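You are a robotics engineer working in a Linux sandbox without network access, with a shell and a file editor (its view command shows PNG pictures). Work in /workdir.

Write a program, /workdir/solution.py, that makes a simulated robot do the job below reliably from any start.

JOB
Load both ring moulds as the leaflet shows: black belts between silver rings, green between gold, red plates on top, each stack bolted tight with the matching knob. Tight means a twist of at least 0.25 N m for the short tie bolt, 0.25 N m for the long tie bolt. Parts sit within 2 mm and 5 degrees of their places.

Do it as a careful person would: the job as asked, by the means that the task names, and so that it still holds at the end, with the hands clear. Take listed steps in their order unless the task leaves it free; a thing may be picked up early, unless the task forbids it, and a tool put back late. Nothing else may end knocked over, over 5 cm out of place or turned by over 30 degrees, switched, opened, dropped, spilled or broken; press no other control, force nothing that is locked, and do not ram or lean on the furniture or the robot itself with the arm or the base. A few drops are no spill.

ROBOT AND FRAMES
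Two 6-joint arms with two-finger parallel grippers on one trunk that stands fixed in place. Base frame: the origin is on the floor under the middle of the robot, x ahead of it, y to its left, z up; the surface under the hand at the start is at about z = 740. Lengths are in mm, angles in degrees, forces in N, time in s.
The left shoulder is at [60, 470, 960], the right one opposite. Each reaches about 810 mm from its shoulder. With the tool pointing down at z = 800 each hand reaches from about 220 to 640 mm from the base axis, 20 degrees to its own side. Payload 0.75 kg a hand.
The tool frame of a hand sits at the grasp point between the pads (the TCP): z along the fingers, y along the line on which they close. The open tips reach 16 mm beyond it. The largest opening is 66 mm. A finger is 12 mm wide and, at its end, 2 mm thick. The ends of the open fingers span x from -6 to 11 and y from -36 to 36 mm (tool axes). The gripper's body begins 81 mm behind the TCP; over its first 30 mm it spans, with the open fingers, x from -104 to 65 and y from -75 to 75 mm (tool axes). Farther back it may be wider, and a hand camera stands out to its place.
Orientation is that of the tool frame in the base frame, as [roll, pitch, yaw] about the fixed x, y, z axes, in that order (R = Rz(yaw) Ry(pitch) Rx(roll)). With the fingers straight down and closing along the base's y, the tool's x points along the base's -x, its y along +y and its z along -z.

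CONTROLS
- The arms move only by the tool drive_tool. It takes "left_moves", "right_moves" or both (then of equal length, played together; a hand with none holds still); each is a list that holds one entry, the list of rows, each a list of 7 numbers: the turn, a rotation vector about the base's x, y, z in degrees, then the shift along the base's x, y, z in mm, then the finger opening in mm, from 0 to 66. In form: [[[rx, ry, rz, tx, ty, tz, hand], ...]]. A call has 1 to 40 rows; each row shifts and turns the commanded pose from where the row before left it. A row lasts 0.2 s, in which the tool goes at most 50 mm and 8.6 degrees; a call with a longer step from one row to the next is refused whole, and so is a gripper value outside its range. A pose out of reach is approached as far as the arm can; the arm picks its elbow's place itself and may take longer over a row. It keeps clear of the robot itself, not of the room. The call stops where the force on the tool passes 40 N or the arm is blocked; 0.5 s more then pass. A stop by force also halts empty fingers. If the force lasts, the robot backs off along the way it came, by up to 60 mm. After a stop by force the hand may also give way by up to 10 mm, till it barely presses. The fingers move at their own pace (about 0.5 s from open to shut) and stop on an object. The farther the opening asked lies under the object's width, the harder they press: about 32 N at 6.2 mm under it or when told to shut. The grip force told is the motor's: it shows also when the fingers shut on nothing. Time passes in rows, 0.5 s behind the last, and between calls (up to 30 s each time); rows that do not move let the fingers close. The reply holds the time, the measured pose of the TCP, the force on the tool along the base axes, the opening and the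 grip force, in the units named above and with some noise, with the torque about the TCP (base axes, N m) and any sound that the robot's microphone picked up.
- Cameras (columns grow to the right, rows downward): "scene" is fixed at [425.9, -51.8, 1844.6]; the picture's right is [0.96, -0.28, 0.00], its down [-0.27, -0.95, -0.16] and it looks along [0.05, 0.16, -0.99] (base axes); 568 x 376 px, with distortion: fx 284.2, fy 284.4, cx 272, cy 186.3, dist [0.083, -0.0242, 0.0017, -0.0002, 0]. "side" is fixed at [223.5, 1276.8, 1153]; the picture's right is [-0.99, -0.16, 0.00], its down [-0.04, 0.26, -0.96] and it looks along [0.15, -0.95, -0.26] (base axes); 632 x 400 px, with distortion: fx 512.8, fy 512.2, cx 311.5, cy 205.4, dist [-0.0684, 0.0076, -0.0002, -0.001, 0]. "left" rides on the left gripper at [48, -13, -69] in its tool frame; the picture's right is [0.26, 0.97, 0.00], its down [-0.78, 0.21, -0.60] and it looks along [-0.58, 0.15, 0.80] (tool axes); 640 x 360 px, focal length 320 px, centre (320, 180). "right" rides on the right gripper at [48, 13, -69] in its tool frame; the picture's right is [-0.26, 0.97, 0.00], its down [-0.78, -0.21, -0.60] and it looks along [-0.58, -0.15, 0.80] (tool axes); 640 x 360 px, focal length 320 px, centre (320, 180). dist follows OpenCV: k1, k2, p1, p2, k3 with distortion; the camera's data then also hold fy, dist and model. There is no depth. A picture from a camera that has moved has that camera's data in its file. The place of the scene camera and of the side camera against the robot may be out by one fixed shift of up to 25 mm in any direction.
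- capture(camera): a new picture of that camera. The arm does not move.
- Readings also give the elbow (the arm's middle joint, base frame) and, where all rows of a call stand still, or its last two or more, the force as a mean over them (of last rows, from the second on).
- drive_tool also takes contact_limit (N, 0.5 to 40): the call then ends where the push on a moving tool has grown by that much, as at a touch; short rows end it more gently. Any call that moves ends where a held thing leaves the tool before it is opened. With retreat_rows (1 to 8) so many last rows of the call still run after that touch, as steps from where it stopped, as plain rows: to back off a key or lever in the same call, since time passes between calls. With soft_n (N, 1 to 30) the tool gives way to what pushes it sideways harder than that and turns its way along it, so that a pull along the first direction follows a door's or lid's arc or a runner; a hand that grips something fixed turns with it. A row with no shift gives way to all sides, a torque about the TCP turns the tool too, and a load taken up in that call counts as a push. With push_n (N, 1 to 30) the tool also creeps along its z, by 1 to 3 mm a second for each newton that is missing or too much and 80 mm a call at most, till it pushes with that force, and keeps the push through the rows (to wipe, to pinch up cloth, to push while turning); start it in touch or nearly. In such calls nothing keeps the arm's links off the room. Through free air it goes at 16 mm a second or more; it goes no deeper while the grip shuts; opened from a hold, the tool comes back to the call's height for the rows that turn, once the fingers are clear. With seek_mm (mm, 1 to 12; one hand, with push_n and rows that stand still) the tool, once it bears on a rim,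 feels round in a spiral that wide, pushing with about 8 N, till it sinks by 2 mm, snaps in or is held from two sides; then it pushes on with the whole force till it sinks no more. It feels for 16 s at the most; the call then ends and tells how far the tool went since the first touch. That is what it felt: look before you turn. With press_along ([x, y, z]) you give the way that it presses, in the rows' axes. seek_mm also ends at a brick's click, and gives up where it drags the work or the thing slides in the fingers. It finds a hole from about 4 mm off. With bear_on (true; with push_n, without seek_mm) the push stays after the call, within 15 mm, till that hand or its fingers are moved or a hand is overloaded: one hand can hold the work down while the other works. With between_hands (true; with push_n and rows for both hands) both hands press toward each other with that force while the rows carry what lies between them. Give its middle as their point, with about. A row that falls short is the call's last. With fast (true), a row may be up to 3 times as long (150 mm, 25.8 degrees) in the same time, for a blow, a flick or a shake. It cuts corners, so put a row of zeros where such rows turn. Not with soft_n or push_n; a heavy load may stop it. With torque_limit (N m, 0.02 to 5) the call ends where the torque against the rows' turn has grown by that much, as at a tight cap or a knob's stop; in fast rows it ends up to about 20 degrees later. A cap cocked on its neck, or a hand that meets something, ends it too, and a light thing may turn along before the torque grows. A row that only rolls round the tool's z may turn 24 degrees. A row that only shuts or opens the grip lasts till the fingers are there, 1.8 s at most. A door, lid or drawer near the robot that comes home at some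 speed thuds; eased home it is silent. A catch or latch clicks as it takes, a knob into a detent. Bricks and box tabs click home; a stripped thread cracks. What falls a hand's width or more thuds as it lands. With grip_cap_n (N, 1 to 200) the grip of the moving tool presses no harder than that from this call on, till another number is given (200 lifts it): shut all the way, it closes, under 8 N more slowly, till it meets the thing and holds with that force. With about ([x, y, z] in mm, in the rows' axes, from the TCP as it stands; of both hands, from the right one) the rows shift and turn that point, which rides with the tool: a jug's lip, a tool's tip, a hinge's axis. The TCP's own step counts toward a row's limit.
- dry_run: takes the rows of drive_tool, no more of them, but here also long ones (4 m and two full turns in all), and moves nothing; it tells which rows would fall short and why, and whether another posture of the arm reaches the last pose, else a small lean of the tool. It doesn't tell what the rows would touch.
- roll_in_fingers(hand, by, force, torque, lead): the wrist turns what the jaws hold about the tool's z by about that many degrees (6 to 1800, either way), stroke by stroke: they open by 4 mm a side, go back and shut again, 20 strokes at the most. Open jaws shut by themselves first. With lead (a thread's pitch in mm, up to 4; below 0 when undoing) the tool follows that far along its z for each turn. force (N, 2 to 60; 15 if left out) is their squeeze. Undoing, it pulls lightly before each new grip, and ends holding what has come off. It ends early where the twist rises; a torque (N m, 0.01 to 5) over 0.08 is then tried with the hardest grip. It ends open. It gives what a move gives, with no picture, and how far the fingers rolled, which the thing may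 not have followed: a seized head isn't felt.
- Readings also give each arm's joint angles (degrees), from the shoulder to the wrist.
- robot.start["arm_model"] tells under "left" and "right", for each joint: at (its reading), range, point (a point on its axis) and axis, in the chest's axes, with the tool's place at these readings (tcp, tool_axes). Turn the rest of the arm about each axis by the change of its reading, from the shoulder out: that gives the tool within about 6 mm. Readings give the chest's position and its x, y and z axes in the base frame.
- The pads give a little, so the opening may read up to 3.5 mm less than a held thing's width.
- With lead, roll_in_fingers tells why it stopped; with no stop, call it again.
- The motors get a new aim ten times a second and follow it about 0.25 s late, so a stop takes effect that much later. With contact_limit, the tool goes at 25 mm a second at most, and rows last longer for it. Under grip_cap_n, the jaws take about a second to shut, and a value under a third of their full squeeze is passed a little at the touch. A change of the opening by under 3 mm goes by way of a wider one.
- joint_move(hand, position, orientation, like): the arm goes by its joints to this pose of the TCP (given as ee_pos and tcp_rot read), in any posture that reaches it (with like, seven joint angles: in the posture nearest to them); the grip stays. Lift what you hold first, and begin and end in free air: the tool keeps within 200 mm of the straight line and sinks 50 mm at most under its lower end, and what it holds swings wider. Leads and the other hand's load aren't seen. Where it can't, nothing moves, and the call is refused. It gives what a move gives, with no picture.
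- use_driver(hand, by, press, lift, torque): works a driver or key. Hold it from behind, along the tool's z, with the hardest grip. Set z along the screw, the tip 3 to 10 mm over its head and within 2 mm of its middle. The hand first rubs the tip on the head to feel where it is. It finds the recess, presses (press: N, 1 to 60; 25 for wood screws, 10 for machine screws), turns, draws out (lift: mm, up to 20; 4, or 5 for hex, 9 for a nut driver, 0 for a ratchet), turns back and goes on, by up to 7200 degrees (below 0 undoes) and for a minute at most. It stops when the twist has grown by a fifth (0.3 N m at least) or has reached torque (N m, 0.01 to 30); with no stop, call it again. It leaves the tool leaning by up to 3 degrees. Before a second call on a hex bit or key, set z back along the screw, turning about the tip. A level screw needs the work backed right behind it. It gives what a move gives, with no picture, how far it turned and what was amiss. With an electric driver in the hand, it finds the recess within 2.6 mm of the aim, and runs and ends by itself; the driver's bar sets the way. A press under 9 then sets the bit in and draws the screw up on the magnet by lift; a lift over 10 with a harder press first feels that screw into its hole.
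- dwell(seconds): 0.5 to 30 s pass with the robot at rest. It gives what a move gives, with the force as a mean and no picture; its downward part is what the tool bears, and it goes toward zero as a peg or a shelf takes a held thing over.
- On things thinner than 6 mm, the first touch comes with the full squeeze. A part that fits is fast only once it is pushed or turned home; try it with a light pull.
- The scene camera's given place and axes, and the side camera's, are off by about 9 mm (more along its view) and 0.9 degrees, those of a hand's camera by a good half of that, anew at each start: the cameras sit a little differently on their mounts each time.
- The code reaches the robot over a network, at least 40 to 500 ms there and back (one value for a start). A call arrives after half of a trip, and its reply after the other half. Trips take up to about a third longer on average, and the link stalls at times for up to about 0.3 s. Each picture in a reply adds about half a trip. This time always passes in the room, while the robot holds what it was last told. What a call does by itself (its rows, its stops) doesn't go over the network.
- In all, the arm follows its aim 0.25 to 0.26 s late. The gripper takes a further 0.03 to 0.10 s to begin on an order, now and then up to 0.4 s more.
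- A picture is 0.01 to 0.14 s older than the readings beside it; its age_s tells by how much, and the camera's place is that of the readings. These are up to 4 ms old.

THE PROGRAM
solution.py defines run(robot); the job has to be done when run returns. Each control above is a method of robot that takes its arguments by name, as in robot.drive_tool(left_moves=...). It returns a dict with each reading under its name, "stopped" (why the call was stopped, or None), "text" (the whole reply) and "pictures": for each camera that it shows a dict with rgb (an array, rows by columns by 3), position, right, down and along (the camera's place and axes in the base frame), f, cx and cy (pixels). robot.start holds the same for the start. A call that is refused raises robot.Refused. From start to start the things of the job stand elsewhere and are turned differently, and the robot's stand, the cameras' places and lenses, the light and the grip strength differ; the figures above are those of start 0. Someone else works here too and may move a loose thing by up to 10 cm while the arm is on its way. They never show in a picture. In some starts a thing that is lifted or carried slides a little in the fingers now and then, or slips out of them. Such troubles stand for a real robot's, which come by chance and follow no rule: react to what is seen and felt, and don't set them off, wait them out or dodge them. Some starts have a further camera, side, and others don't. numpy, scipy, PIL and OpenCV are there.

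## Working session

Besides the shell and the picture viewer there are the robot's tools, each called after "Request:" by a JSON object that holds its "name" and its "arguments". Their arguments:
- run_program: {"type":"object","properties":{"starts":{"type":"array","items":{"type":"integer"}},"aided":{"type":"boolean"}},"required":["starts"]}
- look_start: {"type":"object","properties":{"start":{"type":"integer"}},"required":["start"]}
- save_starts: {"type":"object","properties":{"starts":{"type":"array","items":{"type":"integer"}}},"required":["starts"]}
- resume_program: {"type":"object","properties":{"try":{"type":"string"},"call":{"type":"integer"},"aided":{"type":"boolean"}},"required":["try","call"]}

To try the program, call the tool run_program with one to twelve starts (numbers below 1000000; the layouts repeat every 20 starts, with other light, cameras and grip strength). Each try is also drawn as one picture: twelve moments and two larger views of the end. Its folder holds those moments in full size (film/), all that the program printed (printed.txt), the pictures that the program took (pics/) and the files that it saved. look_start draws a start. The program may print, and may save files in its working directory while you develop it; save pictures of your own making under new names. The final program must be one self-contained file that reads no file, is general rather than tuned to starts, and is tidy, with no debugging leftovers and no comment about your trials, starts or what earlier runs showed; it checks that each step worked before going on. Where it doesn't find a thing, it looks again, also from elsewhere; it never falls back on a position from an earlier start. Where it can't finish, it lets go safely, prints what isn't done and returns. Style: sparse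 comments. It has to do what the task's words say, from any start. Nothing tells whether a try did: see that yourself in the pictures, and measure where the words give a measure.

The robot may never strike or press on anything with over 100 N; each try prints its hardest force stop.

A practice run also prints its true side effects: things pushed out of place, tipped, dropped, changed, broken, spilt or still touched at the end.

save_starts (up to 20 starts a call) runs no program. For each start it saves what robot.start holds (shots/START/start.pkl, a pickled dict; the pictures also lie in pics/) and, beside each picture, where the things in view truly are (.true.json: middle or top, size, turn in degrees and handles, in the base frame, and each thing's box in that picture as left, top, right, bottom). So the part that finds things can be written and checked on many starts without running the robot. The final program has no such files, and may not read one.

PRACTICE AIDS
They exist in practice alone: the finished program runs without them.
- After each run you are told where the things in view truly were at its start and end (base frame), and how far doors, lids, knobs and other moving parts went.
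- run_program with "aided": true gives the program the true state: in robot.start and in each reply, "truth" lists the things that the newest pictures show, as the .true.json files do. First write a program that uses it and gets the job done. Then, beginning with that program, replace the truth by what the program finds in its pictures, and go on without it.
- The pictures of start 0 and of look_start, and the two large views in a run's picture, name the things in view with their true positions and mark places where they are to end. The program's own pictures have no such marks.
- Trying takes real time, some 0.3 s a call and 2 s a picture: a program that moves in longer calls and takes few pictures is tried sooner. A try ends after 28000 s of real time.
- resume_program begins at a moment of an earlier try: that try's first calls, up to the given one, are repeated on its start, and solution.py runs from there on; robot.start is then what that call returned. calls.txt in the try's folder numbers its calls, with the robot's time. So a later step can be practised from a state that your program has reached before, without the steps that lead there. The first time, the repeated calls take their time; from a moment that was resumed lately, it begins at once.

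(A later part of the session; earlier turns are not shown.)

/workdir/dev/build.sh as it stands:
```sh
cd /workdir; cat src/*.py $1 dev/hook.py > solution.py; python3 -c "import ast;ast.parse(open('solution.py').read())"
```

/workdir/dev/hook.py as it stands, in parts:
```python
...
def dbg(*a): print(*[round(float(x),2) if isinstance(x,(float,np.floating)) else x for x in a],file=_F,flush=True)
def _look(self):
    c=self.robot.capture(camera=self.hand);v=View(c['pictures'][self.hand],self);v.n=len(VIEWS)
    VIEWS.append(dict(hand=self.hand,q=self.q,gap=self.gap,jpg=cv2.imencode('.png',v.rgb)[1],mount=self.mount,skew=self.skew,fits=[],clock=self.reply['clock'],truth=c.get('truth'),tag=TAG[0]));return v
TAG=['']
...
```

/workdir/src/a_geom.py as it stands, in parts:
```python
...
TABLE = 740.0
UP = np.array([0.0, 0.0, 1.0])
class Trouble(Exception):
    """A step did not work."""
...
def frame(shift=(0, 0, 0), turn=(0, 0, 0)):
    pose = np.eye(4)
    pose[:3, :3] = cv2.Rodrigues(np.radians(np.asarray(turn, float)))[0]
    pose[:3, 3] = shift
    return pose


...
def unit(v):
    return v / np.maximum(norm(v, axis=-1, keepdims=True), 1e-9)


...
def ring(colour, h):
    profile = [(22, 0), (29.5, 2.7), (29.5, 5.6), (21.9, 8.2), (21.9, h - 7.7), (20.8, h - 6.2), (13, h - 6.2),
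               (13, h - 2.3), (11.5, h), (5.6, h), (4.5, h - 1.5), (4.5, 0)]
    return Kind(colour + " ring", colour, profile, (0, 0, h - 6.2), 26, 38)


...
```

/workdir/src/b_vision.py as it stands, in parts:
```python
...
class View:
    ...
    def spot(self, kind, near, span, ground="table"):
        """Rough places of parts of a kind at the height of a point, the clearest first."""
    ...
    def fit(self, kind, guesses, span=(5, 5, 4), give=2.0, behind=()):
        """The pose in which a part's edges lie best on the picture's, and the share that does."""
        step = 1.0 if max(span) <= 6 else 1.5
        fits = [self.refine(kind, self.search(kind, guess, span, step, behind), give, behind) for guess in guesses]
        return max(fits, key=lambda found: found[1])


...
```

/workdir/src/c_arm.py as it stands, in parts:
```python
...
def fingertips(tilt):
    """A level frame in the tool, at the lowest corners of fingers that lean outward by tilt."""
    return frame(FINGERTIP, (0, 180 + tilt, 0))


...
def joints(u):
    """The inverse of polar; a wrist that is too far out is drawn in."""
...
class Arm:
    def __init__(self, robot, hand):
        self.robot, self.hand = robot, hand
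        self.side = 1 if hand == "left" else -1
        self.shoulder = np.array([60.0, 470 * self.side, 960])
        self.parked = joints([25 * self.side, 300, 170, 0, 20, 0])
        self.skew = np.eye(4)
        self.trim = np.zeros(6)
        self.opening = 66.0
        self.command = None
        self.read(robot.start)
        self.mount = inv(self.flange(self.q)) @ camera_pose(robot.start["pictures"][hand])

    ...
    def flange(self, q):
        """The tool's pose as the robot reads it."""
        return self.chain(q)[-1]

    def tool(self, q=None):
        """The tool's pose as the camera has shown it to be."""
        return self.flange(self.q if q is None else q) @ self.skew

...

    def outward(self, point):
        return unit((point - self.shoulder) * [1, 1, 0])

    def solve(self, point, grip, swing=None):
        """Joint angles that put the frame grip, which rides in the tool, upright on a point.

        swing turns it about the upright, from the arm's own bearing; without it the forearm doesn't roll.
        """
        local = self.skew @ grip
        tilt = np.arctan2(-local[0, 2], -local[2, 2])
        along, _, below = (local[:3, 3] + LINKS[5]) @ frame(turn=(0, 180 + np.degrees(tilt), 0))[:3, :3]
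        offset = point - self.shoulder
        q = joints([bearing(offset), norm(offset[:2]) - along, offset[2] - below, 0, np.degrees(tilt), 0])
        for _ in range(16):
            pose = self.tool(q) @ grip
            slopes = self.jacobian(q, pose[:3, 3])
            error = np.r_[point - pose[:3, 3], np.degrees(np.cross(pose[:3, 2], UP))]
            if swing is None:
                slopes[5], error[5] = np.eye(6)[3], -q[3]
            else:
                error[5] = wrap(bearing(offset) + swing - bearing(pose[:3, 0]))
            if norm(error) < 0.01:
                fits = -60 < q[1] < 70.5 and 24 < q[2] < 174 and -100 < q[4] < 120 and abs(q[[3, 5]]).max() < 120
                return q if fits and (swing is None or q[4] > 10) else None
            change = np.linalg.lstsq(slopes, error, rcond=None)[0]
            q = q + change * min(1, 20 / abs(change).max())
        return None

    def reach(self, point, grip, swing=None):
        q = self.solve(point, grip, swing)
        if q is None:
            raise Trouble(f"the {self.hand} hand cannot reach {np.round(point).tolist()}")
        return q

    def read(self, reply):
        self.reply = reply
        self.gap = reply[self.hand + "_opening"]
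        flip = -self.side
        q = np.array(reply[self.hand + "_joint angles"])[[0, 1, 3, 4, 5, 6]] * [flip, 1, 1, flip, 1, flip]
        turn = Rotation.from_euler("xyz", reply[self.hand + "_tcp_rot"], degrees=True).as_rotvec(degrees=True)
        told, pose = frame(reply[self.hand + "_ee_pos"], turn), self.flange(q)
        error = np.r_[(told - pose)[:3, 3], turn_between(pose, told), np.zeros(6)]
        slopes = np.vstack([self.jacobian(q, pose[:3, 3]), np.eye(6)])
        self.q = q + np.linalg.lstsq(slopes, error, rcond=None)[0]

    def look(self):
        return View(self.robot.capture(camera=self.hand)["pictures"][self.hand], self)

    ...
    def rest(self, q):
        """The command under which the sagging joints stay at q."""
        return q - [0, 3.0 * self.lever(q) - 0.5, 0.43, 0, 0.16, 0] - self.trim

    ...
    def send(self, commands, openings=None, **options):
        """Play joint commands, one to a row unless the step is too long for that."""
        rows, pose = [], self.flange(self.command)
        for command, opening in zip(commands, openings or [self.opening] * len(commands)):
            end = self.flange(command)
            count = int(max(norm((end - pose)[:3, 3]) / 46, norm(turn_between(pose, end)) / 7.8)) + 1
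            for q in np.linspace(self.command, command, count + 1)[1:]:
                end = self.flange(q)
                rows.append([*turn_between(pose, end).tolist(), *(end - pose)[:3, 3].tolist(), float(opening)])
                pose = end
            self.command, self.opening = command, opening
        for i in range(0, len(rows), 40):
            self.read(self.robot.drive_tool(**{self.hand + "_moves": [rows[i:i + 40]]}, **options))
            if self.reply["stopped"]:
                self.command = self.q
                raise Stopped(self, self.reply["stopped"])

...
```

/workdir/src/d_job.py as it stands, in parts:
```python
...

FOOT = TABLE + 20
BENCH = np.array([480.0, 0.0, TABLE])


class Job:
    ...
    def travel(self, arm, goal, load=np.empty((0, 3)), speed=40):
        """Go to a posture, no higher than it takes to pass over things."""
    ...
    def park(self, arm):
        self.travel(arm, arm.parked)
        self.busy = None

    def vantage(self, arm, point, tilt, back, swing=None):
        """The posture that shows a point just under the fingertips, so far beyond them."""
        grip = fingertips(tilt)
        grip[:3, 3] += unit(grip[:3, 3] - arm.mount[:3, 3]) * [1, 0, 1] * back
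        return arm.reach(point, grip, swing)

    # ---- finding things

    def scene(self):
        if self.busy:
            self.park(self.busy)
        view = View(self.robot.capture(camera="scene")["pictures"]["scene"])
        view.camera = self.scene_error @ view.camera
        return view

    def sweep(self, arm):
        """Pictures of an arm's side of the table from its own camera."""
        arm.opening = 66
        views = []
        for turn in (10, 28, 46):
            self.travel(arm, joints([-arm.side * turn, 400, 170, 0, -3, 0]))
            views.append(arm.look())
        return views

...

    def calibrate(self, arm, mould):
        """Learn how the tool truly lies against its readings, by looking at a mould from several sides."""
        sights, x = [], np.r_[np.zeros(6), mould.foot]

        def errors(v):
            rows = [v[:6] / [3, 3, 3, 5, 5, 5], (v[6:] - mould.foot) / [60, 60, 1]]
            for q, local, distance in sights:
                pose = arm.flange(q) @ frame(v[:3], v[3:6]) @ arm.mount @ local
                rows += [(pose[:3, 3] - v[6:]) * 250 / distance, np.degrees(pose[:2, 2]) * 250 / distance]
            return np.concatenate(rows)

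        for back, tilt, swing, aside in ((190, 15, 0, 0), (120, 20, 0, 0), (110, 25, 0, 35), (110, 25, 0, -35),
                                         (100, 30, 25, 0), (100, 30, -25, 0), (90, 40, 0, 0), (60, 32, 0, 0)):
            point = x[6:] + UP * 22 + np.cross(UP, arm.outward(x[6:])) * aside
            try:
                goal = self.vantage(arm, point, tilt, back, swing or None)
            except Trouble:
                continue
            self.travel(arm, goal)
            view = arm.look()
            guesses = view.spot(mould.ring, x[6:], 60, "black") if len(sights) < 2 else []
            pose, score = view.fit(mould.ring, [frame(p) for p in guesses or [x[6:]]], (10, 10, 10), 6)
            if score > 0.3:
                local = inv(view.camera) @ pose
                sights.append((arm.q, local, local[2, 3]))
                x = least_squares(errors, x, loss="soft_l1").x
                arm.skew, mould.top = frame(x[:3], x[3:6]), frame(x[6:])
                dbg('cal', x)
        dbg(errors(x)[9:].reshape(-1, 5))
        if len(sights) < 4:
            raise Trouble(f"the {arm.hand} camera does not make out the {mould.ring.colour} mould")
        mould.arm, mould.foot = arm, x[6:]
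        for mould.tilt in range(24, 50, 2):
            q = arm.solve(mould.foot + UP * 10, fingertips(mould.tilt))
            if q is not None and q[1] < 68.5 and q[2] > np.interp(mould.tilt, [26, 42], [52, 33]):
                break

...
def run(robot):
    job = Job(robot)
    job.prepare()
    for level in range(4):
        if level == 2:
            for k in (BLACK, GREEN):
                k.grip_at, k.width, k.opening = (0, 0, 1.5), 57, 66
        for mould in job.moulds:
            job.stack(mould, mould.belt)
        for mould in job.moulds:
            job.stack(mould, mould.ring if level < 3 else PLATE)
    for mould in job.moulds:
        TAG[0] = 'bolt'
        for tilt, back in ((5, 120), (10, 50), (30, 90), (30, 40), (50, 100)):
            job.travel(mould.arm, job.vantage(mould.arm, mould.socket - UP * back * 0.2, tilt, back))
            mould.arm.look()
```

```bash
cd /workdir && python3 - <<'E'
s=open('src/c_arm.py').read()
s=s.replace('''        self.skew = np.eye(4)
        self.trim''','''        self.skew = np.eye(4)
        self.offset = np.zeros(6)
        self.trim''')
s=s.replace('''slopes[5], error[5] = np.eye(6)[3], -q[3]''','''slopes[5], error[5] = np.eye(6)[3], self.offset[3] - q[3]''')
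s=s.replace('''self.q = q + np.linalg.lstsq(slopes, error, rcond=None)[0]''','''self.q = q + np.linalg.lstsq(slopes, error, rcond=None)[0] + self.offset''')
s=s.replace('''0.16, 0] - self.trim''','''0.16, 0] - self.trim - self.offset''')
s=s.replace('''self.command = self.q
''','''self.command = self.q - self.offset
''')
s=s.replace('''        self.parked = joints([25 * self.side, 300, 170, 0, 20, 0])
''','')
s=s.replace('''    def outward(self''','''    def aloft(self, turn, reach, tilt):
        """A posture high over the table, turned inward by turn."""
        return joints([-self.side * turn, reach, 170, self.offset[3], tilt, 0])

    def outward(self''')
s=s.replace('''                fits = -60 < q[1] < 70.5 and 24 < q[2] < 174 and -100 < q[4] < 120 and abs(q[[3, 5]]).max() < 120
                return q if fits and (swing is None or q[4] > 10) else None''','''                least = [-170, -60, 24, -120, -100 if swing is None else 12, -120]
                fits = (least < q - self.offset) & (q - self.offset < [170, 70.5, 174, 120, 120, 120])
                return q if fits.all() else None''')
s=s.replace('''        """The tool's pose as the robot reads it."""
''','').replace('''        """The tool's pose as the camera has shown it to be."""
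''','')
open('src/c_arm.py','w').write(s)
s=open('src/d_job.py').read()
s=s.replace('arm.parked','arm.aloft(*PARKED)').replace('joints([-arm.side * turn, 400, 170, 0, -3, 0])','arm.aloft(turn, 400, -3)')
s=s.replace('FOOT = TABLE + 20\n','FOOT = TABLE + 20\nPARKED = (-25, 300, 20)\n')
a=s.index('    def calibrate'); b=s.index('        for mould.tilt in range')
s=s[:a]+'''    def calibrate(self, arm, mould):
        """Learn how far the joints truly lie from their readings, by looking at a mould from several sides."""
        sights, first = [], np.r_[mould.foot, np.zeros(12)]
        x = first

        def errors(v):
            rows = [(v - first) / [60, 60, 1, 0.5, 0.7, 1, 5, 5, 5, 1.5, 1.5, 1.5, 0.5, 0.5, 0.5]]
            for q, local in sights:
                pose = arm.flange(q + v[3:9]) @ frame(v[9:12], v[12:]) @ arm.mount @ local
                rows.append(np.r_[pose[:3, 3] - v[:3], np.degrees(pose[:2, 2])] * 500 / local[2, 3])
            return np.concatenate(rows)

        for back, tilt, swing, aside in ((190, 12, 0, 0), (120, 12, 0, 35), (100, 15, 35, 0), (100, 30, 22, 0),
                                         (110, 22, 0, -35), (100, 15, -35, 0), (100, 30, -22, 0), (90, 40, None, 0),
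                                         (50, 32, None, 0)):
            point = x[:3] + UP * 22 + np.cross(UP, arm.outward(x[:3])) * aside
            try:
                goal = self.vantage(arm, point, tilt, back, swing)
            except Trouble:
                continue
            self.travel(arm, goal)
            view = arm.look()
            guesses = [frame(p) for p in [x[:3], *view.spot(mould.ring, x[:3], 50, "black")]]
            pose, score = view.fit(mould.ring, guesses, (10, 10, 12), 6)
            if score > 0.4:
                sights.append((arm.q - arm.offset, inv(view.camera) @ pose))
                x = least_squares(errors, x, loss="soft_l1").x
                arm.offset, arm.skew, mould.top = x[3:9], frame(x[9:12], x[12:]), frame(x[:3])
                arm.read(arm.reply)
                dbg('cal', x)
        dbg(errors(x)[15:].reshape(-1, 5) / 2)
        if len(sights) < 4:
            raise Trouble(f"the {arm.hand} camera does not make out the {mould.ring.colour} mould")
        mould.arm, mould.foot = arm, x[:3]
'''+s[b:]
a=s.index('    def vantage'); b=s.index('    # ---- finding things')
s=s[:a]+'''    def vantage(self, arm, point, tilt, back, swing=None):
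        """The posture that shows a point just under the fingertips, so far beyond them; tilted more if need be."""
        for more in range(0, 36, 4):
            grip = fingertips(tilt + more)
            grip[:3, 3] += unit(grip[:3, 3] - arm.mount[:3, 3]) * [1, 0, 1] * back
            if arm.solve(point, grip, swing) is not None:
                break
        return arm.reach(point, grip, swing)

'''+s[b:]
s=s[:s.index('''    for mould in job.moulds:
        TAG[0] = 'bolt\'''')]
open('src/d_job.py','w').write(s)
s=open('dev/hook.py').read()
s=s.replace('skew=self.skew,','skew=self.skew,offset=self.offset,')
open('dev/hook.py','w').write(s)
E
sh dev/build.sh; cat dev/mock.py
```

```text
# crude stand-in robot: only for catching coding errors before a real run
import sys,os,runpy;sys.path.insert(0,'/workdir/dev')
from mont import load
os.makedirs('/tmp/mock',exist_ok=True);os.chdir('/tmp/mock')
class R:
    start=load(0);Refused=KeyboardInterrupt
    def __getattr__(s,k): return lambda **a: dict(s.start,stopped=None)
runpy.run_path('/workdir/solution.py')['run'](R())
```

Request:
{"name": "run_program", "arguments": {"starts": [0,9,4], "aided": true}}

```text
start 0: the program crashed; ended at 819 s after 485 calls; force stops 0; side effects: none; picture: runs/017_start0/film.png
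truly, at the start (base frame, mm): narrow raw belt middle [371.0, 432.0, 744.0], turned -168.0 degrees; narrow mould ring middle [372.0, -79.0, 749.0], turned -73.0 degrees; narrow raw belt middle [673.0, -210.0, 744.0], turned -69.0 degrees; narrow mould ring middle [509.0, -252.0, 749.0], turned -96.0 degrees; narrow raw belt middle [389.0, 242.0, 744.0], turned -64.0 degrees; narrow mould ring middle [604.0, -126.0, 749.0], turned -89.0 degrees; narrow raw belt middle [396.0, 141.0, 744.0], turned -94.0 degrees; closing plate middle [493.0, 315.0, 749.0], turned -106.0 degrees; wide raw belt middle [576.0, 205.0, 746.0], turned -96.0 degrees; wide mould ring middle [520.0, -349.0, 752.0], turned -69.0 degrees; wide raw belt middle [503.0, 433.0, 746.0], turned -84.0 degrees; wide mould ring middle [376.0, -223.0, 752.0], turned -91.0 degrees; wide raw belt middle [417.0, -326.0, 746.0], turned -72.0 degrees; wide mould ring middle [503.0, -121.0, 752.0], turned -118.0 degrees; wide raw belt middle [584.0, 294.0, 746.0], turned -92.0 degrees; closing plate middle [386.0, 336.0, 749.0], turned -64.0 degrees
truly, at the end (base frame, mm): narrow raw belt middle [498.0, 273.0, 744.0], turned 146.0 degrees; narrow mould ring middle [540.0, 105.0, 778.0], turned -50.0 degrees; narrow raw belt middle [672.0, -210.0, 744.0], turned -69.0 degrees; narrow mould ring middle [540.0, 105.0, 803.0], turned -41.0 degrees; narrow raw belt middle [540.0, 105.0, 779.0], turned -62.0 degrees; narrow mould ring middle [540.0, 105.0, 790.0], turned -39.0 degrees; narrow raw belt middle [540.0, 105.0, 766.0], turned -83.0 degrees; closing plate middle [540.0, 105.0, 815.0], turned -124.0 degrees; wide raw belt middle [540.0, -5.0, 786.0], turned -143.0 degrees; wide mould ring middle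 [540.0, -6.0, 821.0], turned -40.0 degrees; wide raw belt middle [503.0, 433.0, 746.0], turned -84.0 degrees; wide mould ring middle [539.0, -6.0, 803.0], turned -87.0 degrees; wide raw belt middle [540.0, -5.0, 769.0], turned -41.0 degrees; wide mould ring middle [540.0, -5.0, 785.0], turned -113.0 degrees; wide raw belt middle [542.0, -5.0, 827.0], turned -140.0 degrees; closing plate middle [395.0, 309.0, 749.0], turned -71.0 degrees
Traceback (most recent call last):
  File "solution.py", line 941, in run
    try: _run(robot)
         ~~~~^^^^^^^
  File "solution.py", line 914, in run
    job.stack(mould, mould.ring if level < 3 else PLATE)
    ~~~~~~~~~^^^^^^^^^^^^^^^^^^^^^^^^^^^^^^^^^^^^^^^^^^^
  File "solution.py", line 876, in stack
    grip = self.fetch(mould, kind)
  File "solution.py", line 864, in fetch
    self.hand_on(part, arm)
    ~~~~~~~~~~~~^^^^^^^^^^^
  File "solution.py", line 848, in hand_on
    grip = self.bring(giver, part.kind, grip, spot)
  File "solution.py", line 814, in bring
    self.travel(arm, arm.reach(target + UP * 18, grip), rim, 30)
    ~~~~~~~~~~~^^^^^^^^^^^^^^^^^^^^^^^^^^^^^^^^^^^^^^^^^^^^^^^^^
  File "solution.py", line 635, in travel
    arm.follow(path, hold=3)
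    ~~~~~~~~~~^^^^^^^^^^^^^^
  File "solution.py", line 933, in follow_
    q0=self.q;t=self.trim;r=_follow(self,path,*a,**k);LOG.append(dict(hand=self.hand,q0=q0,path=path,q1=self.q,trim=t,a=a,k=k,tag=TAG[0],gap=self.gap));return r
                            ~~~~~~~^^^^^^^^^^^^^^^^^^
  File "solution.py", line 524, in follow
    self.send(commands + commands[-1:] * hold + [self.rest(goal)])
    ~~~~~~~~~^^^^^^^^^^^^^^^^^^^^^^^^^^^^^^^^^^^^^^^^^^^^^^^^^^^^^
  File "solution.py", line 516, in send
    raise Stopped(self, self.reply["stopped"])
<run_path>.Stopped: stopped in row 12 (left hand): the held thing left the tool; the commanded pose is now the measured one

start 9: the program crashed; ended at 636 s after 380 calls; force stops 0; side effects: none; picture: runs/017_start9/film.png
truly, at the start (base frame, mm): narrow raw belt middle [413.0, 351.0, 744.0], turned -106.0 degrees; narrow mould ring middle [507.0, -173.0, 749.0], turned -98.0 degrees; narrow raw belt middle [597.0, -227.0, 744.0], turned -93.0 degrees; narrow mould ring middle [489.0, -255.0, 749.0], turned -95.0 degrees; narrow raw belt middle [421.0, 170.0, 744.0], turned -98.0 degrees; narrow mould ring middle [684.0, -179.0, 749.0], turned 124.0 degrees; narrow raw belt middle [551.0, 185.0, 744.0], turned -92.0 degrees; closing plate middle [554.0, 271.0, 749.0], turned -78.0 degrees; wide raw belt middle [682.0, 145.0, 746.0], turned -103.0 degrees; wide mould ring middle [558.0, -404.0, 752.0], turned -109.0 degrees; wide raw belt middle [554.0, 363.0, 746.0], turned -99.0 degrees; wide mould ring middle [401.0, -273.0, 752.0], turned -93.0 degrees; wide raw belt middle [453.0, -382.0, 746.0], turned -105.0 degrees; wide mould ring middle [474.0, -75.0, 752.0], turned -108.0 degrees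; wide raw belt middle [672.0, 232.0, 746.0], turned -74.0 degrees; closing plate middle [458.0, 263.0, 749.0], turned 179.0 degrees
truly, at the end (base frame, mm): narrow raw belt middle [415.0, 349.0, 744.0], turned -104.0 degrees; narrow mould ring middle [590.0, 55.0, 778.0], turned -64.0 degrees; narrow raw belt middle [597.0, -227.0, 744.0], turned -93.0 degrees; narrow mould ring middle [590.0, 55.0, 790.0], turned -53.0 degrees; narrow raw belt middle [590.0, 55.0, 766.0], turned -96.0 degrees; narrow mould ring middle [684.0, -179.0, 749.0], turned 124.0 degrees; narrow raw belt middle [590.0, 55.0, 779.0], turned -103.0 degrees; closing plate middle [554.0, 271.0, 749.0], turned -78.0 degrees; wide raw belt middle [590.0, -55.0, 786.0], turned -149.0 degrees; wide mould ring middle [558.0, -404.0, 752.0], turned -109.0 degrees; wide raw belt middle [554.0, 363.0, 746.0], turned -99.0 degrees; wide mould ring middle [590.0, -55.0, 803.0], turned -88.0 degrees; wide raw belt middle [590.0, -55.0, 769.0], turned -82.0 degrees; wide mould ring middle [590.0, -55.0, 785.0], turned -116.0 degrees; wide raw belt middle [545.0, 98.0, 755.0], turned 15.0 degrees; closing plate middle [458.0, 263.0, 749.0], turned 179.0 degrees
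Traceback (most recent call last):
  File "solution.py", line 941, in run
    try: _run(robot)
         ~~~~^^^^^^^
  File "solution.py", line 912, in run
    job.stack(mould, mould.belt)
    ~~~~~~~~~^^^^^^^^^^^^^^^^^^^
  File "solution.py", line 876, in stack
    grip = self.fetch(mould, kind)
  File "solution.py", line 871, in fetch
    raise Trouble(f"no {kind.name} could be taken")
<run_path>.Trouble: no green belt could be taken

start 4: the program crashed; ended at 533 s after 240 calls; force stops 0; side effects: none; picture: runs/017_start4/film.png
truly, at the start (base frame, mm): narrow raw belt middle [357.0, 275.0, 744.0], turned -74.0 degrees; narrow mould ring middle [409.0, -139.0, 749.0], turned -109.0 degrees; narrow raw belt middle [604.0, -372.0, 744.0], turned -92.0 degrees; narrow mould ring middle [485.0, -352.0, 749.0], turned -90.0 degrees; narrow raw belt middle [374.0, -33.0, 744.0], turned -81.0 degrees; narrow mould ring middle [601.0, -293.0, 749.0], turned -88.0 degrees; narrow raw belt middle [457.0, 70.0, 744.0], turned -78.0 degrees; closing plate middle [488.0, 154.0, 749.0], turned -96.0 degrees; wide raw belt middle [591.0, 72.0, 746.0], turned -104.0 degrees; wide mould ring middle [502.0, -456.0, 752.0], turned -70.0 degrees; wide raw belt middle [484.0, 253.0, 746.0], turned -102.0 degrees; wide mould ring middle [388.0, -361.0, 752.0], turned 109.0 degrees; wide raw belt middle [391.0, -451.0, 746.0], turned -65.0 degrees; wide mould ring middle [509.0, -257.0, 752.0], turned -98.0 degrees; wide raw belt middle [670.0, 194.0, 746.0], turned 10.0 degrees; closing plate middle [375.0, 179.0, 749.0], turned 17.0 degrees
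truly, at the end (base frame, mm): narrow raw belt middle [357.0, 275.0, 744.0], turned -74.0 degrees; narrow mould ring middle [540.0, -45.0, 778.0], turned -94.0 degrees; narrow raw belt middle [604.0, -372.0, 744.0], turned -92.0 degrees; narrow mould ring middle [485.0, -352.0, 749.0], turned -90.0 degrees; narrow raw belt middle [540.0, -45.0, 766.0], turned -67.0 degrees; narrow mould ring middle [601.0, -293.0, 749.0], turned -88.0 degrees; narrow raw belt middle [540.0, -45.0, 779.0], turned -78.0 degrees; closing plate middle [488.0, 154.0, 749.0], turned -96.0 degrees; wide raw belt middle [539.0, -156.0, 786.0], turned -148.0 degrees; wide mould ring middle [502.0, -456.0, 752.0], turned -70.0 degrees; wide raw belt middle [484.0, 253.0, 746.0], turned -102.0 degrees; wide mould ring middle [388.0, -361.0, 752.0], turned 109.0 degrees; wide raw belt middle [540.0, -155.0, 769.0], turned -40.0 degrees; wide mould ring middle [540.0, -155.0, 785.0], turned -90.0 degrees; wide raw belt middle [670.0, 194.0, 746.0], turned 10.0 degrees; closing plate middle [375.0, 179.0, 749.0], turned 17.0 degrees
Traceback (most recent call last):
  File "solution.py", line 941, in run
    try: _run(robot)
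         ~~~~^^^^^^^
  File "solution.py", line 914, in run
    job.stack(mould, mould.ring if level < 3 else PLATE)
    ~~~~~~~~~^^^^^^^^^^^^^^^^^^^^^^^^^^^^^^^^^^^^^^^^^^^
  File "solution.py", line 876, in stack
    grip = self.fetch(mould, kind)
  File "solution.py", line 871, in fetch
    raise Trouble(f"no {kind.name} could be taken")
<run_path>.Trouble: no silver ring could be taken
```

```bash
cd /workdir; grep -v '^cal' runs/017_start0/dbg.txt | sed -n '3,150p' | cut -c1-170
```

```text
   v6 silver ring [549.4  96.2 768.3] d [25.4  4.2  8.3] lean [-3.2  1.2] sc 0.64
   v7 silver ring [529.  101.6 757.9] d [ 0.5 -2.9 -2.1] lean [-0.1  0.2] sc 0.71
   v8 silver ring [525.1 100.1 760.3] d [ 1.1 -1.5  0.4] lean [-0.3  0.2] sc 0.72
   v9 silver ring [524.3 102.1 759.9] d [0.3 1.  0. ] lean [-0.  -0.3] sc 0.75
   v10 silver ring [525.5 101.2 759.8] d [ 0.1 -0.2 -0.1] lean [ 0.1 -0.1] sc 0.69
   v11 silver ring [526.   99.9 759.7] d [ 0.6 -1.1 -0.1] lean [-0.1  0.1] sc 0.68
   v12 silver ring [525.9  99.2 759.4] d [ 0.2 -0.2 -0.5] lean [-0.3  0.3] sc 0.72
   v13 silver ring [526.8 101.2 758.7] d [ 1.   2.1 -1.1] lean [0.2 0.4] sc 0.81
   v14 silver ring [527.4  99.3 759.5] d [ 0.4  0.  -0.2] lean [-0.3 -0.1] sc 0.81
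[[-0.5  0.5  1.2  0.1 -0. ]
 [ 0.2  0.3 -0.4  0.1  0.1]
 [ 0.3 -0.3  0.2 -0.2  0.3]
 [-0.5 -0.2  1.   0.   0. ]
 [-0.4 -0.1  0.5  0.2 -0.1]
 [-0.1 -0.5 -0.2 -0.1 -0.1]
 [-0.3 -0.2 -0.3 -0.3  0.2]
 [ 0.7  2.4 -0.7  0.3  0.5]
 [ 0.3 -0.  -0.1 -0.4 -0.1]]
   v15 silver ring [527.8  98.8 759.5] d [ 0.6 -0.6 -0.2] lean [-0.2  0. ] sc 0.78
mould [527.2  99.3 759.7] 24 596.4
   v16 gold ring [538.6   2.3 761.5] d [14.6 20.3  1.5] lean [-0.2 -2.4] sc 0.69
   v17 gold ring [536.7 -11.3 760.1] d [0.3 1.6 0.2] lean [-0.1  0.1] sc 0.71
   v18 gold ring [536.9  -8.8 759.9] d [ 0.3  0.6 -0. ] lean [ 0.2 -0.6] sc 0.73
   v19 gold ring [537.3  -6.7 759.7] d [ 0.1  2.4 -0.2] lean [ 0.1 -0.5] sc 0.73
   v20 gold ring [538.3  -7.8 759.4] d [ 0.3  0.  -0.2] lean [ 0.  -0.3] sc 0.7
   v21 gold ring [537.8  -8.4 759.2] d [-0.7 -0.3 -0.4] lean [ 0.1 -0. ] sc 0.73
   v22 gold ring [537.9  -8.2 759.6] d [-0.1  0.1 -0. ] lean [ 0.4 -0.1] sc 0.78
   v23 gold ring [537.8  -8.3 759. ] d [ 0.   0.  -0.6] lean [0.4 0.2] sc 0.82
   v24 gold ring [538.2  -7.2 759.3] d [-0.1  0.7 -0.2] lean [ 0.2 -0.1] sc 0.82
[[-0.7 -0.4  0.1 -0.1 -0.2]
 [ 0.3  0.6  0.3 -0.2 -0.1]
 [ 0.2 -0.2 -0.  -0.2 -0.4]
 [-0.3 -0.1  0.3 -0.4 -0.3]
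 [ 0.1 -0.1 -0.  -0.2 -0.4]
 [-0.  -0.3 -0.2 -0.1 -0.1]
 [-0.1  0.   0.2  0.4 -0.1]
 [ 0.  -0.1 -0.2  0.3  0.3]
 [ 0.   0.9 -0.3  0.3 -0.1]]
   v25 gold ring [538.3  -7.9 759. ] d [-0.1 -0.2 -0.5] lean [0.  0.1] sc 0.78
mould [538.4  -7.7 759.5] 28 665.27
17 silver[364. -82.] silver[ 500. -258.] silver[ 596. -130.] silver[900. -66.] gold[ 510. -354.] gold[ 366. -228.] gold[ 496. -126.] black[368. 428.] black[ 664. -216.] b
left pick black belt [390. 138. 740.] tilt 24 cost 0.0 None t 72.8
   v26 black belt [385.2 135.6 742.1] d [-0.8  1.6  2.1] lean [-0.2  0. ] sc 0.95
   v27 black belt [384.6 135.4 742.2] d [-0.6 -0.2  0.1] lean [-0.2  0. ] sc 0.96
   settle [384.6 135.4 742.8] miss [1.1 0.3 0.8] calls 1
   gap 4.5 grip [-1.3  0.5 -1.7]
   v29 black belt [526.9  99.4 784.2] d [ 1.3 -1.1 -0.6] lean [0.7 0.4] sc 0.85
   held [ 1.7 -0.  -0.6] [-0.3  0.7] gap 4.5
   settle [527.8  98.8 770.7] miss [0.2 0.5 0.7] calls 3
   v30 black belt [528.2  99.  771.1] d [ 0.1 -0.1 -0.2] lean [0.1 0.6] sc 0.9
   v31 silver ring [528.2  98.4 759.7] d [ 0.4 -0.4  0.2] lean [-0.3  0.2] sc 0.76
   v31 black belt [528.8  97.4 764.7] d [ 0.7 -1.  -0.7] lean [-0.3  1. ] sc 0.66
right pick green belt [ 406. -332.  740.] tilt 28 cost 0.0 None t 112.7
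MISSING
16 silver[364. -82.] silver[ 500. -258.] silver[ 596. -130.] silver[900. -66.] gold[ 510. -354.] gold[ 366. -228.] gold[ 496. -126.] black[368. 428.] black[ 664. -216.] b
right pick green belt [ 344. -386.  740.] tilt 28 cost 0.0 None t 151.7
   v33 green belt [ 353.5 -379.9  740.3] d [-0.5  0.1  0.3] lean [0.3 0.2] sc 0.97
   v34 green belt [ 353.7 -380.5  741.1] d [ 0.2 -0.6  0.8] lean [ 0.2 -0. ] sc 0.93
   settle [ 353.7 -380.5  741.7] miss [ 2.1  0.6 -0.5] calls 6
   gap 4.8 grip [-2.3 -0.6 -0.3]
   v36 green belt [534.2  -7.5 785.6] d [ 0.3  0.3 -0. ] lean [1.9 1.1] sc 0.75
   held [ 0.4 -0.  -0. ] [ 1.7 -0.5] gap 4.8
   settle [538.3  -7.9 770.2] miss [0.2 0.1 0.6] calls 7
   v37 green belt [538.8  -8.  769.6] d [ 0.4 -0.2 -1.2] lean [0.4 2.5] sc 0.76
   v38 gold ring [538.6  -6.7 759.8] d [0.3 1.2 0.8] lean [ 0.2 -0.1] sc 0.78
   v38 green belt [538.9  -6.4 765.9] d [0.3 0.4 0.2] lean [-0.1 -0.4] sc 0.89
left pick silver ring [364. -82. 740.] tilt 24 cost 0.0 None t 144.0
   v39 silver ring [358.1 -85.1 744.1] d [0.1 2.9 4.1] lean [-0.2  0.2] sc 0.8
   v40 silver ring [358.  -85.2 744.2] d [-0.1 -0.2  0.1] lean [-0.2  0.1] sc 0.8
   settle [358.  -85.2 744.8] miss [ 1.  -0.9  0.4] calls 4
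   gap 25.2 grip [-1.7  0.6 -1.4]
   v42 silver ring [525.2 101.9 782.2] d [-0.8  0.8 -1.2] lean [ 0.2 -0.5] sc 0.77
   held [-1.1  0.1 -1.2] [-0.3 -0.2] gap 25.2
   settle [528.2  98.4 781.5] miss [-0.9 -1.  -0.2] calls 2
   settle [528.2  98.4 771.5] miss [-1.  -0.2  1.3] calls 1
   v43 silver ring [527.2  98.8 772.8] d [-0.  0. -0.] lean [-0.1  0.1] sc 0.8
   v44 silver ring [527.3  99.  771.9] d [-0.9  0.6 -0.5] lean [-0.1 -0.2] sc 0.78
right pick gold ring [ 496. -126.  740.] tilt 28 cost 1.0 None t 197.0
   v45 gold ring [ 502.1 -123.   742.2] d [-1.9 -1.   2.2] lean [0.4 0.2] sc 0.79
   v46 gold ring [ 502.  -123.5  742.6] d [-0.2 -0.5  0.3] lean [0.4 0.1] sc 0.8
   settle [ 502.  -123.5  743.2] miss [-0.  -0.4 -0. ] calls 1
   gap 25.5 grip [-0.   0.2 -0.7]
   v48 gold ring [534.9  -6.6 789.3] d [ 0.2  0.4 -0.9] lean [0.7 0.1] sc 0.8
   held [ 0.4  0.1 -0.9] [-0.1 -0.4] gap 25.5
   settle [538.6  -6.7 786.6] miss [-1.8 -1.1 -4.3] calls 3
   settle [538.6  -6.7 776.6] miss [-0.6 -0.7  0.3] calls 1
   v49 gold ring [538.5  -7.8 776.9] d [-0.1 -0.2 -0. ] lean [0.4 0.2] sc 0.82
   v50 gold ring [539.5  -7.4 777.3] d [ 0.9 -0.7 -0.3] lean [ 0.1 -0. ] sc 0.82
left pick black belt [384. 238. 740.] tilt 24 cost 0.0 None t 233.8
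   v51 black belt [379.9 238.9 741.6] d [-2.1  0.9  1.6] lean [-0.3 -0.3] sc 0.94
   v52 black belt [379.3 239.4 741.3] d [-0.5  0.5 -0.3] lean [-0.2 -0.3] sc 0.97
   settle [379.3 239.4 741.9] miss [ 0.7 -0.6 -0.4] calls 1
   gap 5.7 grip [-2.3  1.5 -1. ]
   v54 black belt [530.3  97.3 799.2] d [ 3.3 -2.1  1.4] lean [-0.   0.7] sc 0.76
   held [3.8 0.3 1.4] [-0.6  0.4] gap 5.7
   settle [527.3  99.  783.1] miss [ 0.4 -0.6  1. ] calls 3
   v55 black belt [527.3  98.3 784.1] d [ 0. -0.  0.] lean [-0.3  0.9] sc 0.8
   v56 silver ring [527.2  99.  772. ] d [-0.1 -0.   0. ] lean [-0.2  0.1] sc 0.76
   v56 black belt [527.6  98.3 777.6] d [ 0.5 -0.7 -0.2] lean [-0.3  0.3] sc 0.71
free 560.0 [338. -16. 740.]
left pick green belt [570. 200. 740.] tilt 24 cost 0.0 None t 295.8
   v57 green belt [564.9 198.8 742.5] d [-5.1  2.8  2.5] lean [-0.1 -0. ] sc 0.96
   v58 green belt [564.8 198.8 742.5] d [-0.1 -0.   0. ] lean [-0.2 -0.1] sc 0.96
   settle [564.8 198.8 743.1] miss [ 0.5 -1.   0.6] calls 4
   gap 5.1 grip [-0.5  1.1 -1.5]
   v60 green belt [337.3 -18.7 759. ] d [ 1.  -1.  -1.4] lean [-0.6 -0.8] sc 0.95
   held [ 1.4  0.3 -1.4] [ 0.5 -1.2] gap 4.8
right pick green belt [338. -16. 740.] tilt 28 cost 0.0 None t 266.0
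   v61 green belt [351.2 -12.1 742.7] d [-0.8 -2.1  2.7] lean [-0.1  0. ] sc 0.96
   v62 green belt [350.8 -12.9 743.1] d [-0.4 -0.8  0.3] lean [-0.  -0.1] sc 0.94
   settle [350.8 -12.9 743.7] miss [0.9 0.9 0.8] calls 1
   gap 4.8 grip [-0.8 -0.1 -1.5]
   v64 green belt [541.5  -9.  801.9] d [ 1.2  1.  -1.1] lean [1.  0.9] sc 0.76
   held [ 1.6 -0.  -1.1] [ 1. -0.] gap 4.8
   settle [539.5  -7.4 788.5] miss [-0.1 -0.   0.8] calls 5
   v65 green belt [538.9  -7.4 790.4] d [-0.5  0.2  1.1] lean [3.8 0. ] sc 0.66
   v66 gold ring [538.5  -7.7 776.9] d [-1.  -0.3 -0.4] lean [ 0.1 -0. ] sc 0.8
   v66 green belt [539.1  -7.2 782.8] d [0.6 0.5 0.1] lean [-0. -0.] sc 0.91
free 560.0 [338. -16. 740.]
right pick silver ring [ 596. -130.  740.] tilt 24 cost 1.0 None t 362.3
   v67 silver ring [ 603.  -129.2  742.6] d [-1.  -1.2  2.6] lean [0.2 0.1] sc 0.79
   v68 silver ring [ 603.2 -129.6  742.7] d [ 0.2 -0.3  0.1] lean [0.3 0.1] sc 0.76
   settle [ 603.2 -129.6  743.3] miss [-0.8  0.1  0.7] calls 4
   gap 25.2 grip [ 0.6  0.1 -1.5]
   v70 silver ring [335.5 -18.3 754.6] d [ 0.3  0.5 -1.4] lean [0.1 0.2] sc 0.77
   held [ 0.7 -0.  -1.4] [-0.3 -0. ] gap 25.2
left pick silver ring [338. -16. 740.] tilt 24 cost 0.0 None t 327.6
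   v71 silver ring [327.2 -16.7 743.1] d [1.2 1.3 3.1] lean [-0.2  0.1] sc 0.83
   v72 silver ring [327.1 -17.7 743.8] d [-0.  -1.   0.7] lean [-0.2  0.2] sc 0.84
   settle [327.1 -17.7 744.4] miss [-0.4  0.3 -0. ] calls 1
   gap 24.9 grip [ 1.  -0.3 -0.6]
   v74 silver ring [526.6  99.2 798.7] d [ 0.1 -0.3 -0.6] lean [0.  0.2] sc 0.8
   held [ 0.3 -0.1 -0.6] [-0.4  0.1] gap 24.9
   settle [527.2  99.  793.8] miss [-0.7 -0.6 -2.5] calls 3
   settle [527.2  99.  783.8] miss [ 0.5 -0.   0.9] calls 1
   v75 silver ring [527.5  98.7 784.6] d [-0.   0.1 -0. ] lean [-0.1 -0.1] sc 0.8
   v76 silver ring [527.2  98.8 784.4] d [ 0.  -0.2 -0.4] lean [-0.1  0. ] sc 0.79
right pick gold ring [ 366. -228.  740.] tilt 28 cost 1.0 None t 395.0
   v77 gold ring [ 374.9 -223.7  741.4] d [-1.1 -1.7  1.4] lean [0.4 0. ] sc 0.8
   v78 gold ring [ 375.1 -224.6  741.9] d [ 0.3 -0.9  0.5] lean [0.4 0.1] sc 0.83
   settle [ 375.1 -224.6  742.5] miss [ 1.2 -1.5 -0.1] calls 5
   gap 25.5 grip [-1.1  0.7 -0.8]
   v80 gold ring [537.2 -11.5 809.9] d [-0.7 -0.7 -0.9] lean [0.4 0.4] sc 0.78
   held [-0.9 -0.  -0.9] [-0.1 -0.1] gap 25.5
   settle [538.5  -7.7 803.7] miss [-0.7 -1.3  1. ] calls 1
   settle [538.5  -7.7 793.7] miss [-1.4 -0.   1.6] calls 1
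   v81 gold ring [537.7  -8.5 795.3] d [0.3 0.3 0. ] lean [-0.7 -0.9] sc 0.8
   v82 gold ring [538.2  -8.  794.4] d [-0.3 -0.3 -0.3] lean [ 0.3 -0. ] sc 0.83
```

```bash
cd /workdir && grep -v '^cal' runs/017_start0/dbg.txt | sed -n '151,300p' | grep -v "^   v[0-9]* .*74[0-9]\.[0-9 ]\] d" | cut -c1-120; echo; tail -42 runs/017_start4/dbg.txt | cut -c1-200
```

```text
left pick black belt [368. 428. 740.] tilt 24 cost 0.0 None t 428.1
   settle [361.8 427.9 742.1] miss [0.5 0.3 0.4] calls 1
   gap 52.2 grip [-0.5 -0.2 -1.1]
   v86 black belt [532.6  96.3 808.8] d [ 7.4 -2.6  0.3] lean [-2.8  2. ] sc 0.11
   held [7.3 2.9 0.4] [-3.7 -0.5] gap 51.9
   settle [527.2  98.8 793. ] miss [0.7 0.3 0.6] calls 8
   v87 black belt [526.4  99.8 790.7] d [-1.5  1.1 -2.9] lean [-1.7 -0.1] sc 0.28
   v88 silver ring [527.3  98.9 784.3] d [ 0.1  0.1 -0.1] lean [-0.  -0.2] sc 0.78
   v88 black belt [524.6 100.5 786. ] d [-2.7  1.6 -4.1] lean [ 0.  -0.2] sc 0.54
free 560.0 [338. -16. 740.]
left pick green belt [578. 288. 740.] tilt 24 cost 0.0 None t 498.6
   settle [573.8 287.7 743. ] miss [-0.9 -0.8  0.5] calls 2
   gap 52.2 grip [ 0.7  0.5 -1.3]
   v92 green belt [340.1 -21.2 754.4] d [ 3.5 -3.9 -4.4] lean [-0.3  2.8] sc 0.44
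   held [ 5.1  1.3 -4.4] [-2.6  1.2] gap 52.2
right pick green belt [338. -16. 740.] tilt 28 cost 1.0 None t 462.8
   settle [348.7  -9.5 743.6] miss [-0.5 -0.2 -0.2] calls 2
   gap 52.2 grip [-0.2 -0.3 -0.9]
   v96 green belt [536.2  -9.4 824.5] d [-3.8  2.1 -0.9] lean [-1.  2.] sc 0.07
   held [-1.4  4.1 -0.9] [0.4 2.1] gap 51.9
   settle [538.2  -8.  808. ] miss [ 0.5 -0.3  0.3] calls 6
   v97 green belt [542.7  -5.4 805.8] d [ 3.9  2.3 -2.5] lean [-0.4 -0.1] sc 0.26
   v98 gold ring [538.3  -8.1 794.5] d [ 0.1 -0.1  0.1] lean [0.4 0.1] sc 0.79
   v98 green belt [537.1  -9.3 800.6] d [-1.2 -1.2  0.3] lean [ 3.1 -0.9] sc 0.24
free 576.91 [338. -34. 740.]
right pick silver ring [ 500. -258.  740.] tilt 24 cost 1.0 None t 565.1
   settle [ 507.1 -254.8  742.8] miss [ 0.4 -0.7  0.1] calls 1
   gap 25.2 grip [-1.1  0.3 -1. ]
   v102 silver ring [335.  -34.  755.4] d [-0.2 -0.2 -0.8] lean [-0. -0.] sc 0.81
   held [-0.3  0.  -0.8] [-0.2 -0.1] gap 25.2
left pick silver ring [338. -34. 740.] tilt 24 cost 0.0 None t 528.0
   settle [326.  -35.1 744.1] miss [1.4 0.  0.6] calls 6
   gap 24.9 grip [-0.8  0.1 -1.1]
   v106 silver ring [526.5 100.5 809.2] d [-0.1  0.2 -0.7] lean [-0.  -0.2] sc 0.79
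   held [-0.2  0.1 -0.7] [-0.4 -0.2] gap 24.9
   settle [527.3  98.9 806.1] miss [-0.9  0.5 -2.2] calls 2
   settle [527.3  98.9 796.1] miss [-0.   0.4  1. ] calls 1
   v107 silver ring [527.3  99.1 797.2] d [-0.2 -0.1  0. ] lean [0.  0.1] sc 0.82
   v108 silver ring [527.   99.  796.7] d [-0.3  0.2 -0.4] lean [-0.  0.] sc 0.81
right pick gold ring [ 510. -354.  740.] tilt 28 cost 1.0 None t 590.8
   settle [ 517.7 -352.7  742.2] miss [ 0.8 -0.6  0.3] calls 3
   gap 25.5 grip [-1.4 -0.1 -1.3]
   v112 gold ring [533.3  -8.7 823. ] d [-0.3 -0.1 -0.8] lean [0.9 0.6] sc 0.82
   held [-0.3  0.1 -0.8] [ 0.2 -0.4] gap 25.5
   settle [538.3  -8.1 821.3] miss [-2.8  0.  -3.1] calls 3
   settle [538.3  -8.1 811.3] miss [-0.1 -0.3  1.1] calls 1
   v113 gold ring [538.6  -8.2 812.4] d [ 0.2  0.2 -0. ] lean [-0.2 -0.6] sc 0.79
   v114 gold ring [539.6  -7.9 812.5] d [1.4 0.2 0.2] lean [ 0.  -0.2] sc 0.81
free 576.24 [338. -34. 740.]
right pick black belt [ 664. -216.  740.] tilt 24 cost 1.0 None t 664.6
   settle [ 671.3 -214.8  743.5] miss [0.8 0.  0.3] calls 1
   gap 52.2 grip [-0.3 -0.3 -0.1]
   v118 black belt [337.8 -37.5 763.5] d [ 1.4 -3.9  4.3] lean [0.7 0.3] sc 0.06
   held [-2.6 -3.3  4.3] [ 0.7 -0.4] gap 51.9
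left pick black belt [338. -34. 740.] tilt 24 cost 0.0 None t 628.9
MISSING
7 silver[900. -66.] black[374. 430.] black[ 662. -216.] green[498. 428.] green[402.   0.] red[382. 332.] red[488. 310.]
left pick black belt [374. 430. 740.] tilt 24 cost 0.0 None t 707.5
   settle [368.  430.6 742.3] miss [ 0.5 -0.1  0. ] calls 2
   gap 52.2 grip [-0.5 -0.4 -0.9]
   v123 black belt [526.2  99.7 821.1] d [ 2.6 -0.   0.1] lean [0.8 0.5] sc 0.12
   held [2.  1.7 0.1] [-0.   0.6] gap 51.9
   settle [527.   99.  805.3] miss [-0.1  0.1  0.9] calls 1
   v124 black belt [532.   96.2 802.7] d [ 5.  -3.  -3.6] lean [-0.6  0. ] sc 0.28
   v125 silver ring [527.   99.3 797. ] d [0.  0.3 0.3] lean [0. 0.] sc 0.81
   v125 black belt [524.3 101.  798.7] d [-2.7  1.7 -4.1] lean [ 0.3 -0.1] sc 0.55
right pick green belt [402.   0. 740.] tilt 28 cost 1.0 None t 694.3
   settle [408.7   4.1 743.8] miss [ 1.  -0.6  0.3] calls 1
   gap 52.2 grip [-1.4  0.1 -1.2]
   v129 green belt [535.  -12.7 839.2] d [-4.8 -2.1 -2.8] lean [-0.2  0.5] sc 0.2
   held [-4.9  1.7 -2.9] [-0.2  0.4] gap 52.2
   settle [539.6  -7.9 826.1] miss [-0.2  0.9  3.9] calls 8
   v130 green belt [539.3  -7.7 825.3] d [ 0.5 -0.3 -4.7] lean [-2.1  0.8] sc 0.21
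   v131 gold ring [538.5  -8.6 812.3] d [-1.1 -0.7 -0.1] lean [-0.4 -0.6] sc 0.63
   v131 green belt [535.2 -11.2 825. ] d [-3.2 -2.5  6.9] lean [ 1.9 -0.3] sc 0.28
left pick red plate [488. 310. 740.] tilt 24 cost 0.0 None t 736.8
   settle [482.6 310.4 742.8] miss [-0.3  1.1  0.8] calls 1
   gap 43.2 grip [-0.  -0.6 -1.5]
   v135 red plate [525.3 100.3 822.8] d [ 0.3 -0.2 -1.1] lean [ 0.6 -0.6] sc 0.84
   held [ 0.3  0.  -1.1] [ 0.3 -0.1] gap 43.2
   settle [527.   99.3 818.8] miss [-0.5 -0.3 -1.3] calls 2
   settle [527.   99.3 808.8] miss [ 0.7 -0.1  0.8] calls 1
   v136 red plate [527.5  98.8 809.6] d [ 0. -0. -0.] lean [ 0.1 -0.2] sc 0.83
   v137 red plate [527.6  98.6 809.7] d [ 0.6 -0.7 -0.1] lean [0.3 0.1] sc 0.81
free 560.0 [338. -16. 740.]
left pick red plate [382. 332. 740.] tilt 24 cost 0.0 None t 805.3
   settle [375.  330.1 742.7] miss [-1.2 -0.6 -0.2] calls 1
   gap 43.2 grip [-0.2  0.5 -1. ]
cpu 18.15

   v65 green belt [ 544.8 -152.   783.9] d [-0.1 -0.3  0.6] lean [-0.2 -0.3] sc 0.85
free 560.0 [352.  35. 740.]
left pick silver ring [678.  28. 740.] tilt 16 cost inf None t 365.7
   v66 silver ring [676.8  11.1 734.8] d [ -3.2 -10.9  -5.2] lean [-0.1 -0.2] sc 0.08
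MISSING
13 silver[ 490. -348.] silver[ 604. -288.] silver[940. 210.] silver[ 794. -332.] silver[678.  28.] gold[ 506. -450.] gold[ 392. -356.] black[362. 274.] black[ 608. -368.] green[674. 196.] green[488. 2
free 560.0 [352.  35. 740.]
left pick silver ring [678.  28. 740.] tilt 16 cost inf None t 421.5
   v67 silver ring [672.   10.9 742.1] d [-8.  -9.1  2.1] lean [ 0.2 -0. ] sc 0.08
MISSING
13 silver[ 490. -348.] silver[ 604. -288.] silver[940. 210.] silver[ 794. -332.] silver[676.  26.] gold[ 506. -450.] gold[ 392. -356.] black[362. 274.] black[ 608. -368.] green[674. 196.] green[488. 2
free 560.0 [352.  35. 740.]
left pick silver ring [676.  26. 740.] tilt 16 cost inf None t 437.4
   v68 silver ring [675.8  10.  739.1] d [ -4.2 -12.   -0.9] lean [-0.1  0. ] sc 0.11
MISSING
13 silver[ 490. -348.] silver[ 604. -288.] silver[940. 210.] silver[ 794. -332.] silver[678.  28.] gold[ 506. -450.] gold[ 392. -356.] black[362. 274.] black[ 608. -368.] green[674. 196.] green[488. 2
free 560.0 [352.  35. 740.]
left pick silver ring [678.  28. 740.] tilt 16 cost inf None t 453.5
   v69 silver ring [671.7  11.  738.8] d [ -4.3 -11.   -1.2] lean [-0.2 -0. ] sc 0.11
MISSING
13 silver[ 604. -288.] silver[ 490. -348.] silver[940. 210.] silver[ 794. -332.] silver[678.  28.] gold[ 506. -450.] gold[ 392. -356.] black[362. 274.] black[ 608. -368.] green[674. 196.] green[488. 2
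free 560.0 [352.  35. 740.]
left pick silver ring [678.  28. 740.] tilt 16 cost inf None t 469.4
   v70 silver ring [672.6  11.6 741.9] d [ -7.4 -10.4   1.9] lean [-0.2 -0.2] sc 0.11
MISSING
13 silver[ 490. -348.] silver[ 604. -288.] silver[942. 210.] silver[ 794. -332.] silver[678.  28.] gold[ 506. -450.] gold[ 392. -356.] black[362. 274.] black[ 608. -368.] green[674. 196.] green[488. 2
free 560.0 [352.  35. 740.]
left pick silver ring [678.  28. 740.] tilt 16 cost inf None t 485.1
   v71 silver ring [673.3  11.7 741.6] d [ -6.7 -10.3   1.6] lean [-0.1 -0.3] sc 0.11
MISSING
13 silver[ 490. -348.] silver[ 604. -288.] silver[942. 210.] silver[ 794. -332.] silver[678.  28.] gold[ 506. -450.] gold[ 392. -356.] black[362. 274.] black[ 608. -368.] green[674. 196.] green[488. 2
free 560.0 [352.  35. 740.]
left pick silver ring [678.  28. 740.] tilt 16 cost inf None t 500.8
   v72 silver ring [677.5   6.1 741.7] d [ -4.5 -11.9   1.7] lean [-0.1 -0.1] sc 0.15
MISSING
13 silver[ 490. -348.] silver[ 604. -288.] silver[940. 210.] silver[ 794. -332.] silver[678.  28.] gold[ 506. -450.] gold[ 392. -356.] black[362. 274.] black[ 608. -368.] green[674. 196.] green[488. 2
free 560.0 [352.  35. 740.]
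left pick silver ring [678.  28. 740.] tilt 16 cost inf None t 516.8
   v73 silver ring [675.7  11.5 735.8] d [ -4.3 -10.5  -4.2] lean [0.1 0.1] sc 0.08
MISSING
13 silver[ 490. -348.] silver[ 604. -288.] silver[940. 210.] silver[ 794. -332.] silver[678.  28.] gold[ 506. -450.] gold[ 392. -356.] black[362. 274.] black[ 608. -368.] green[674. 196.] green[488. 2
cpu 21.38
```

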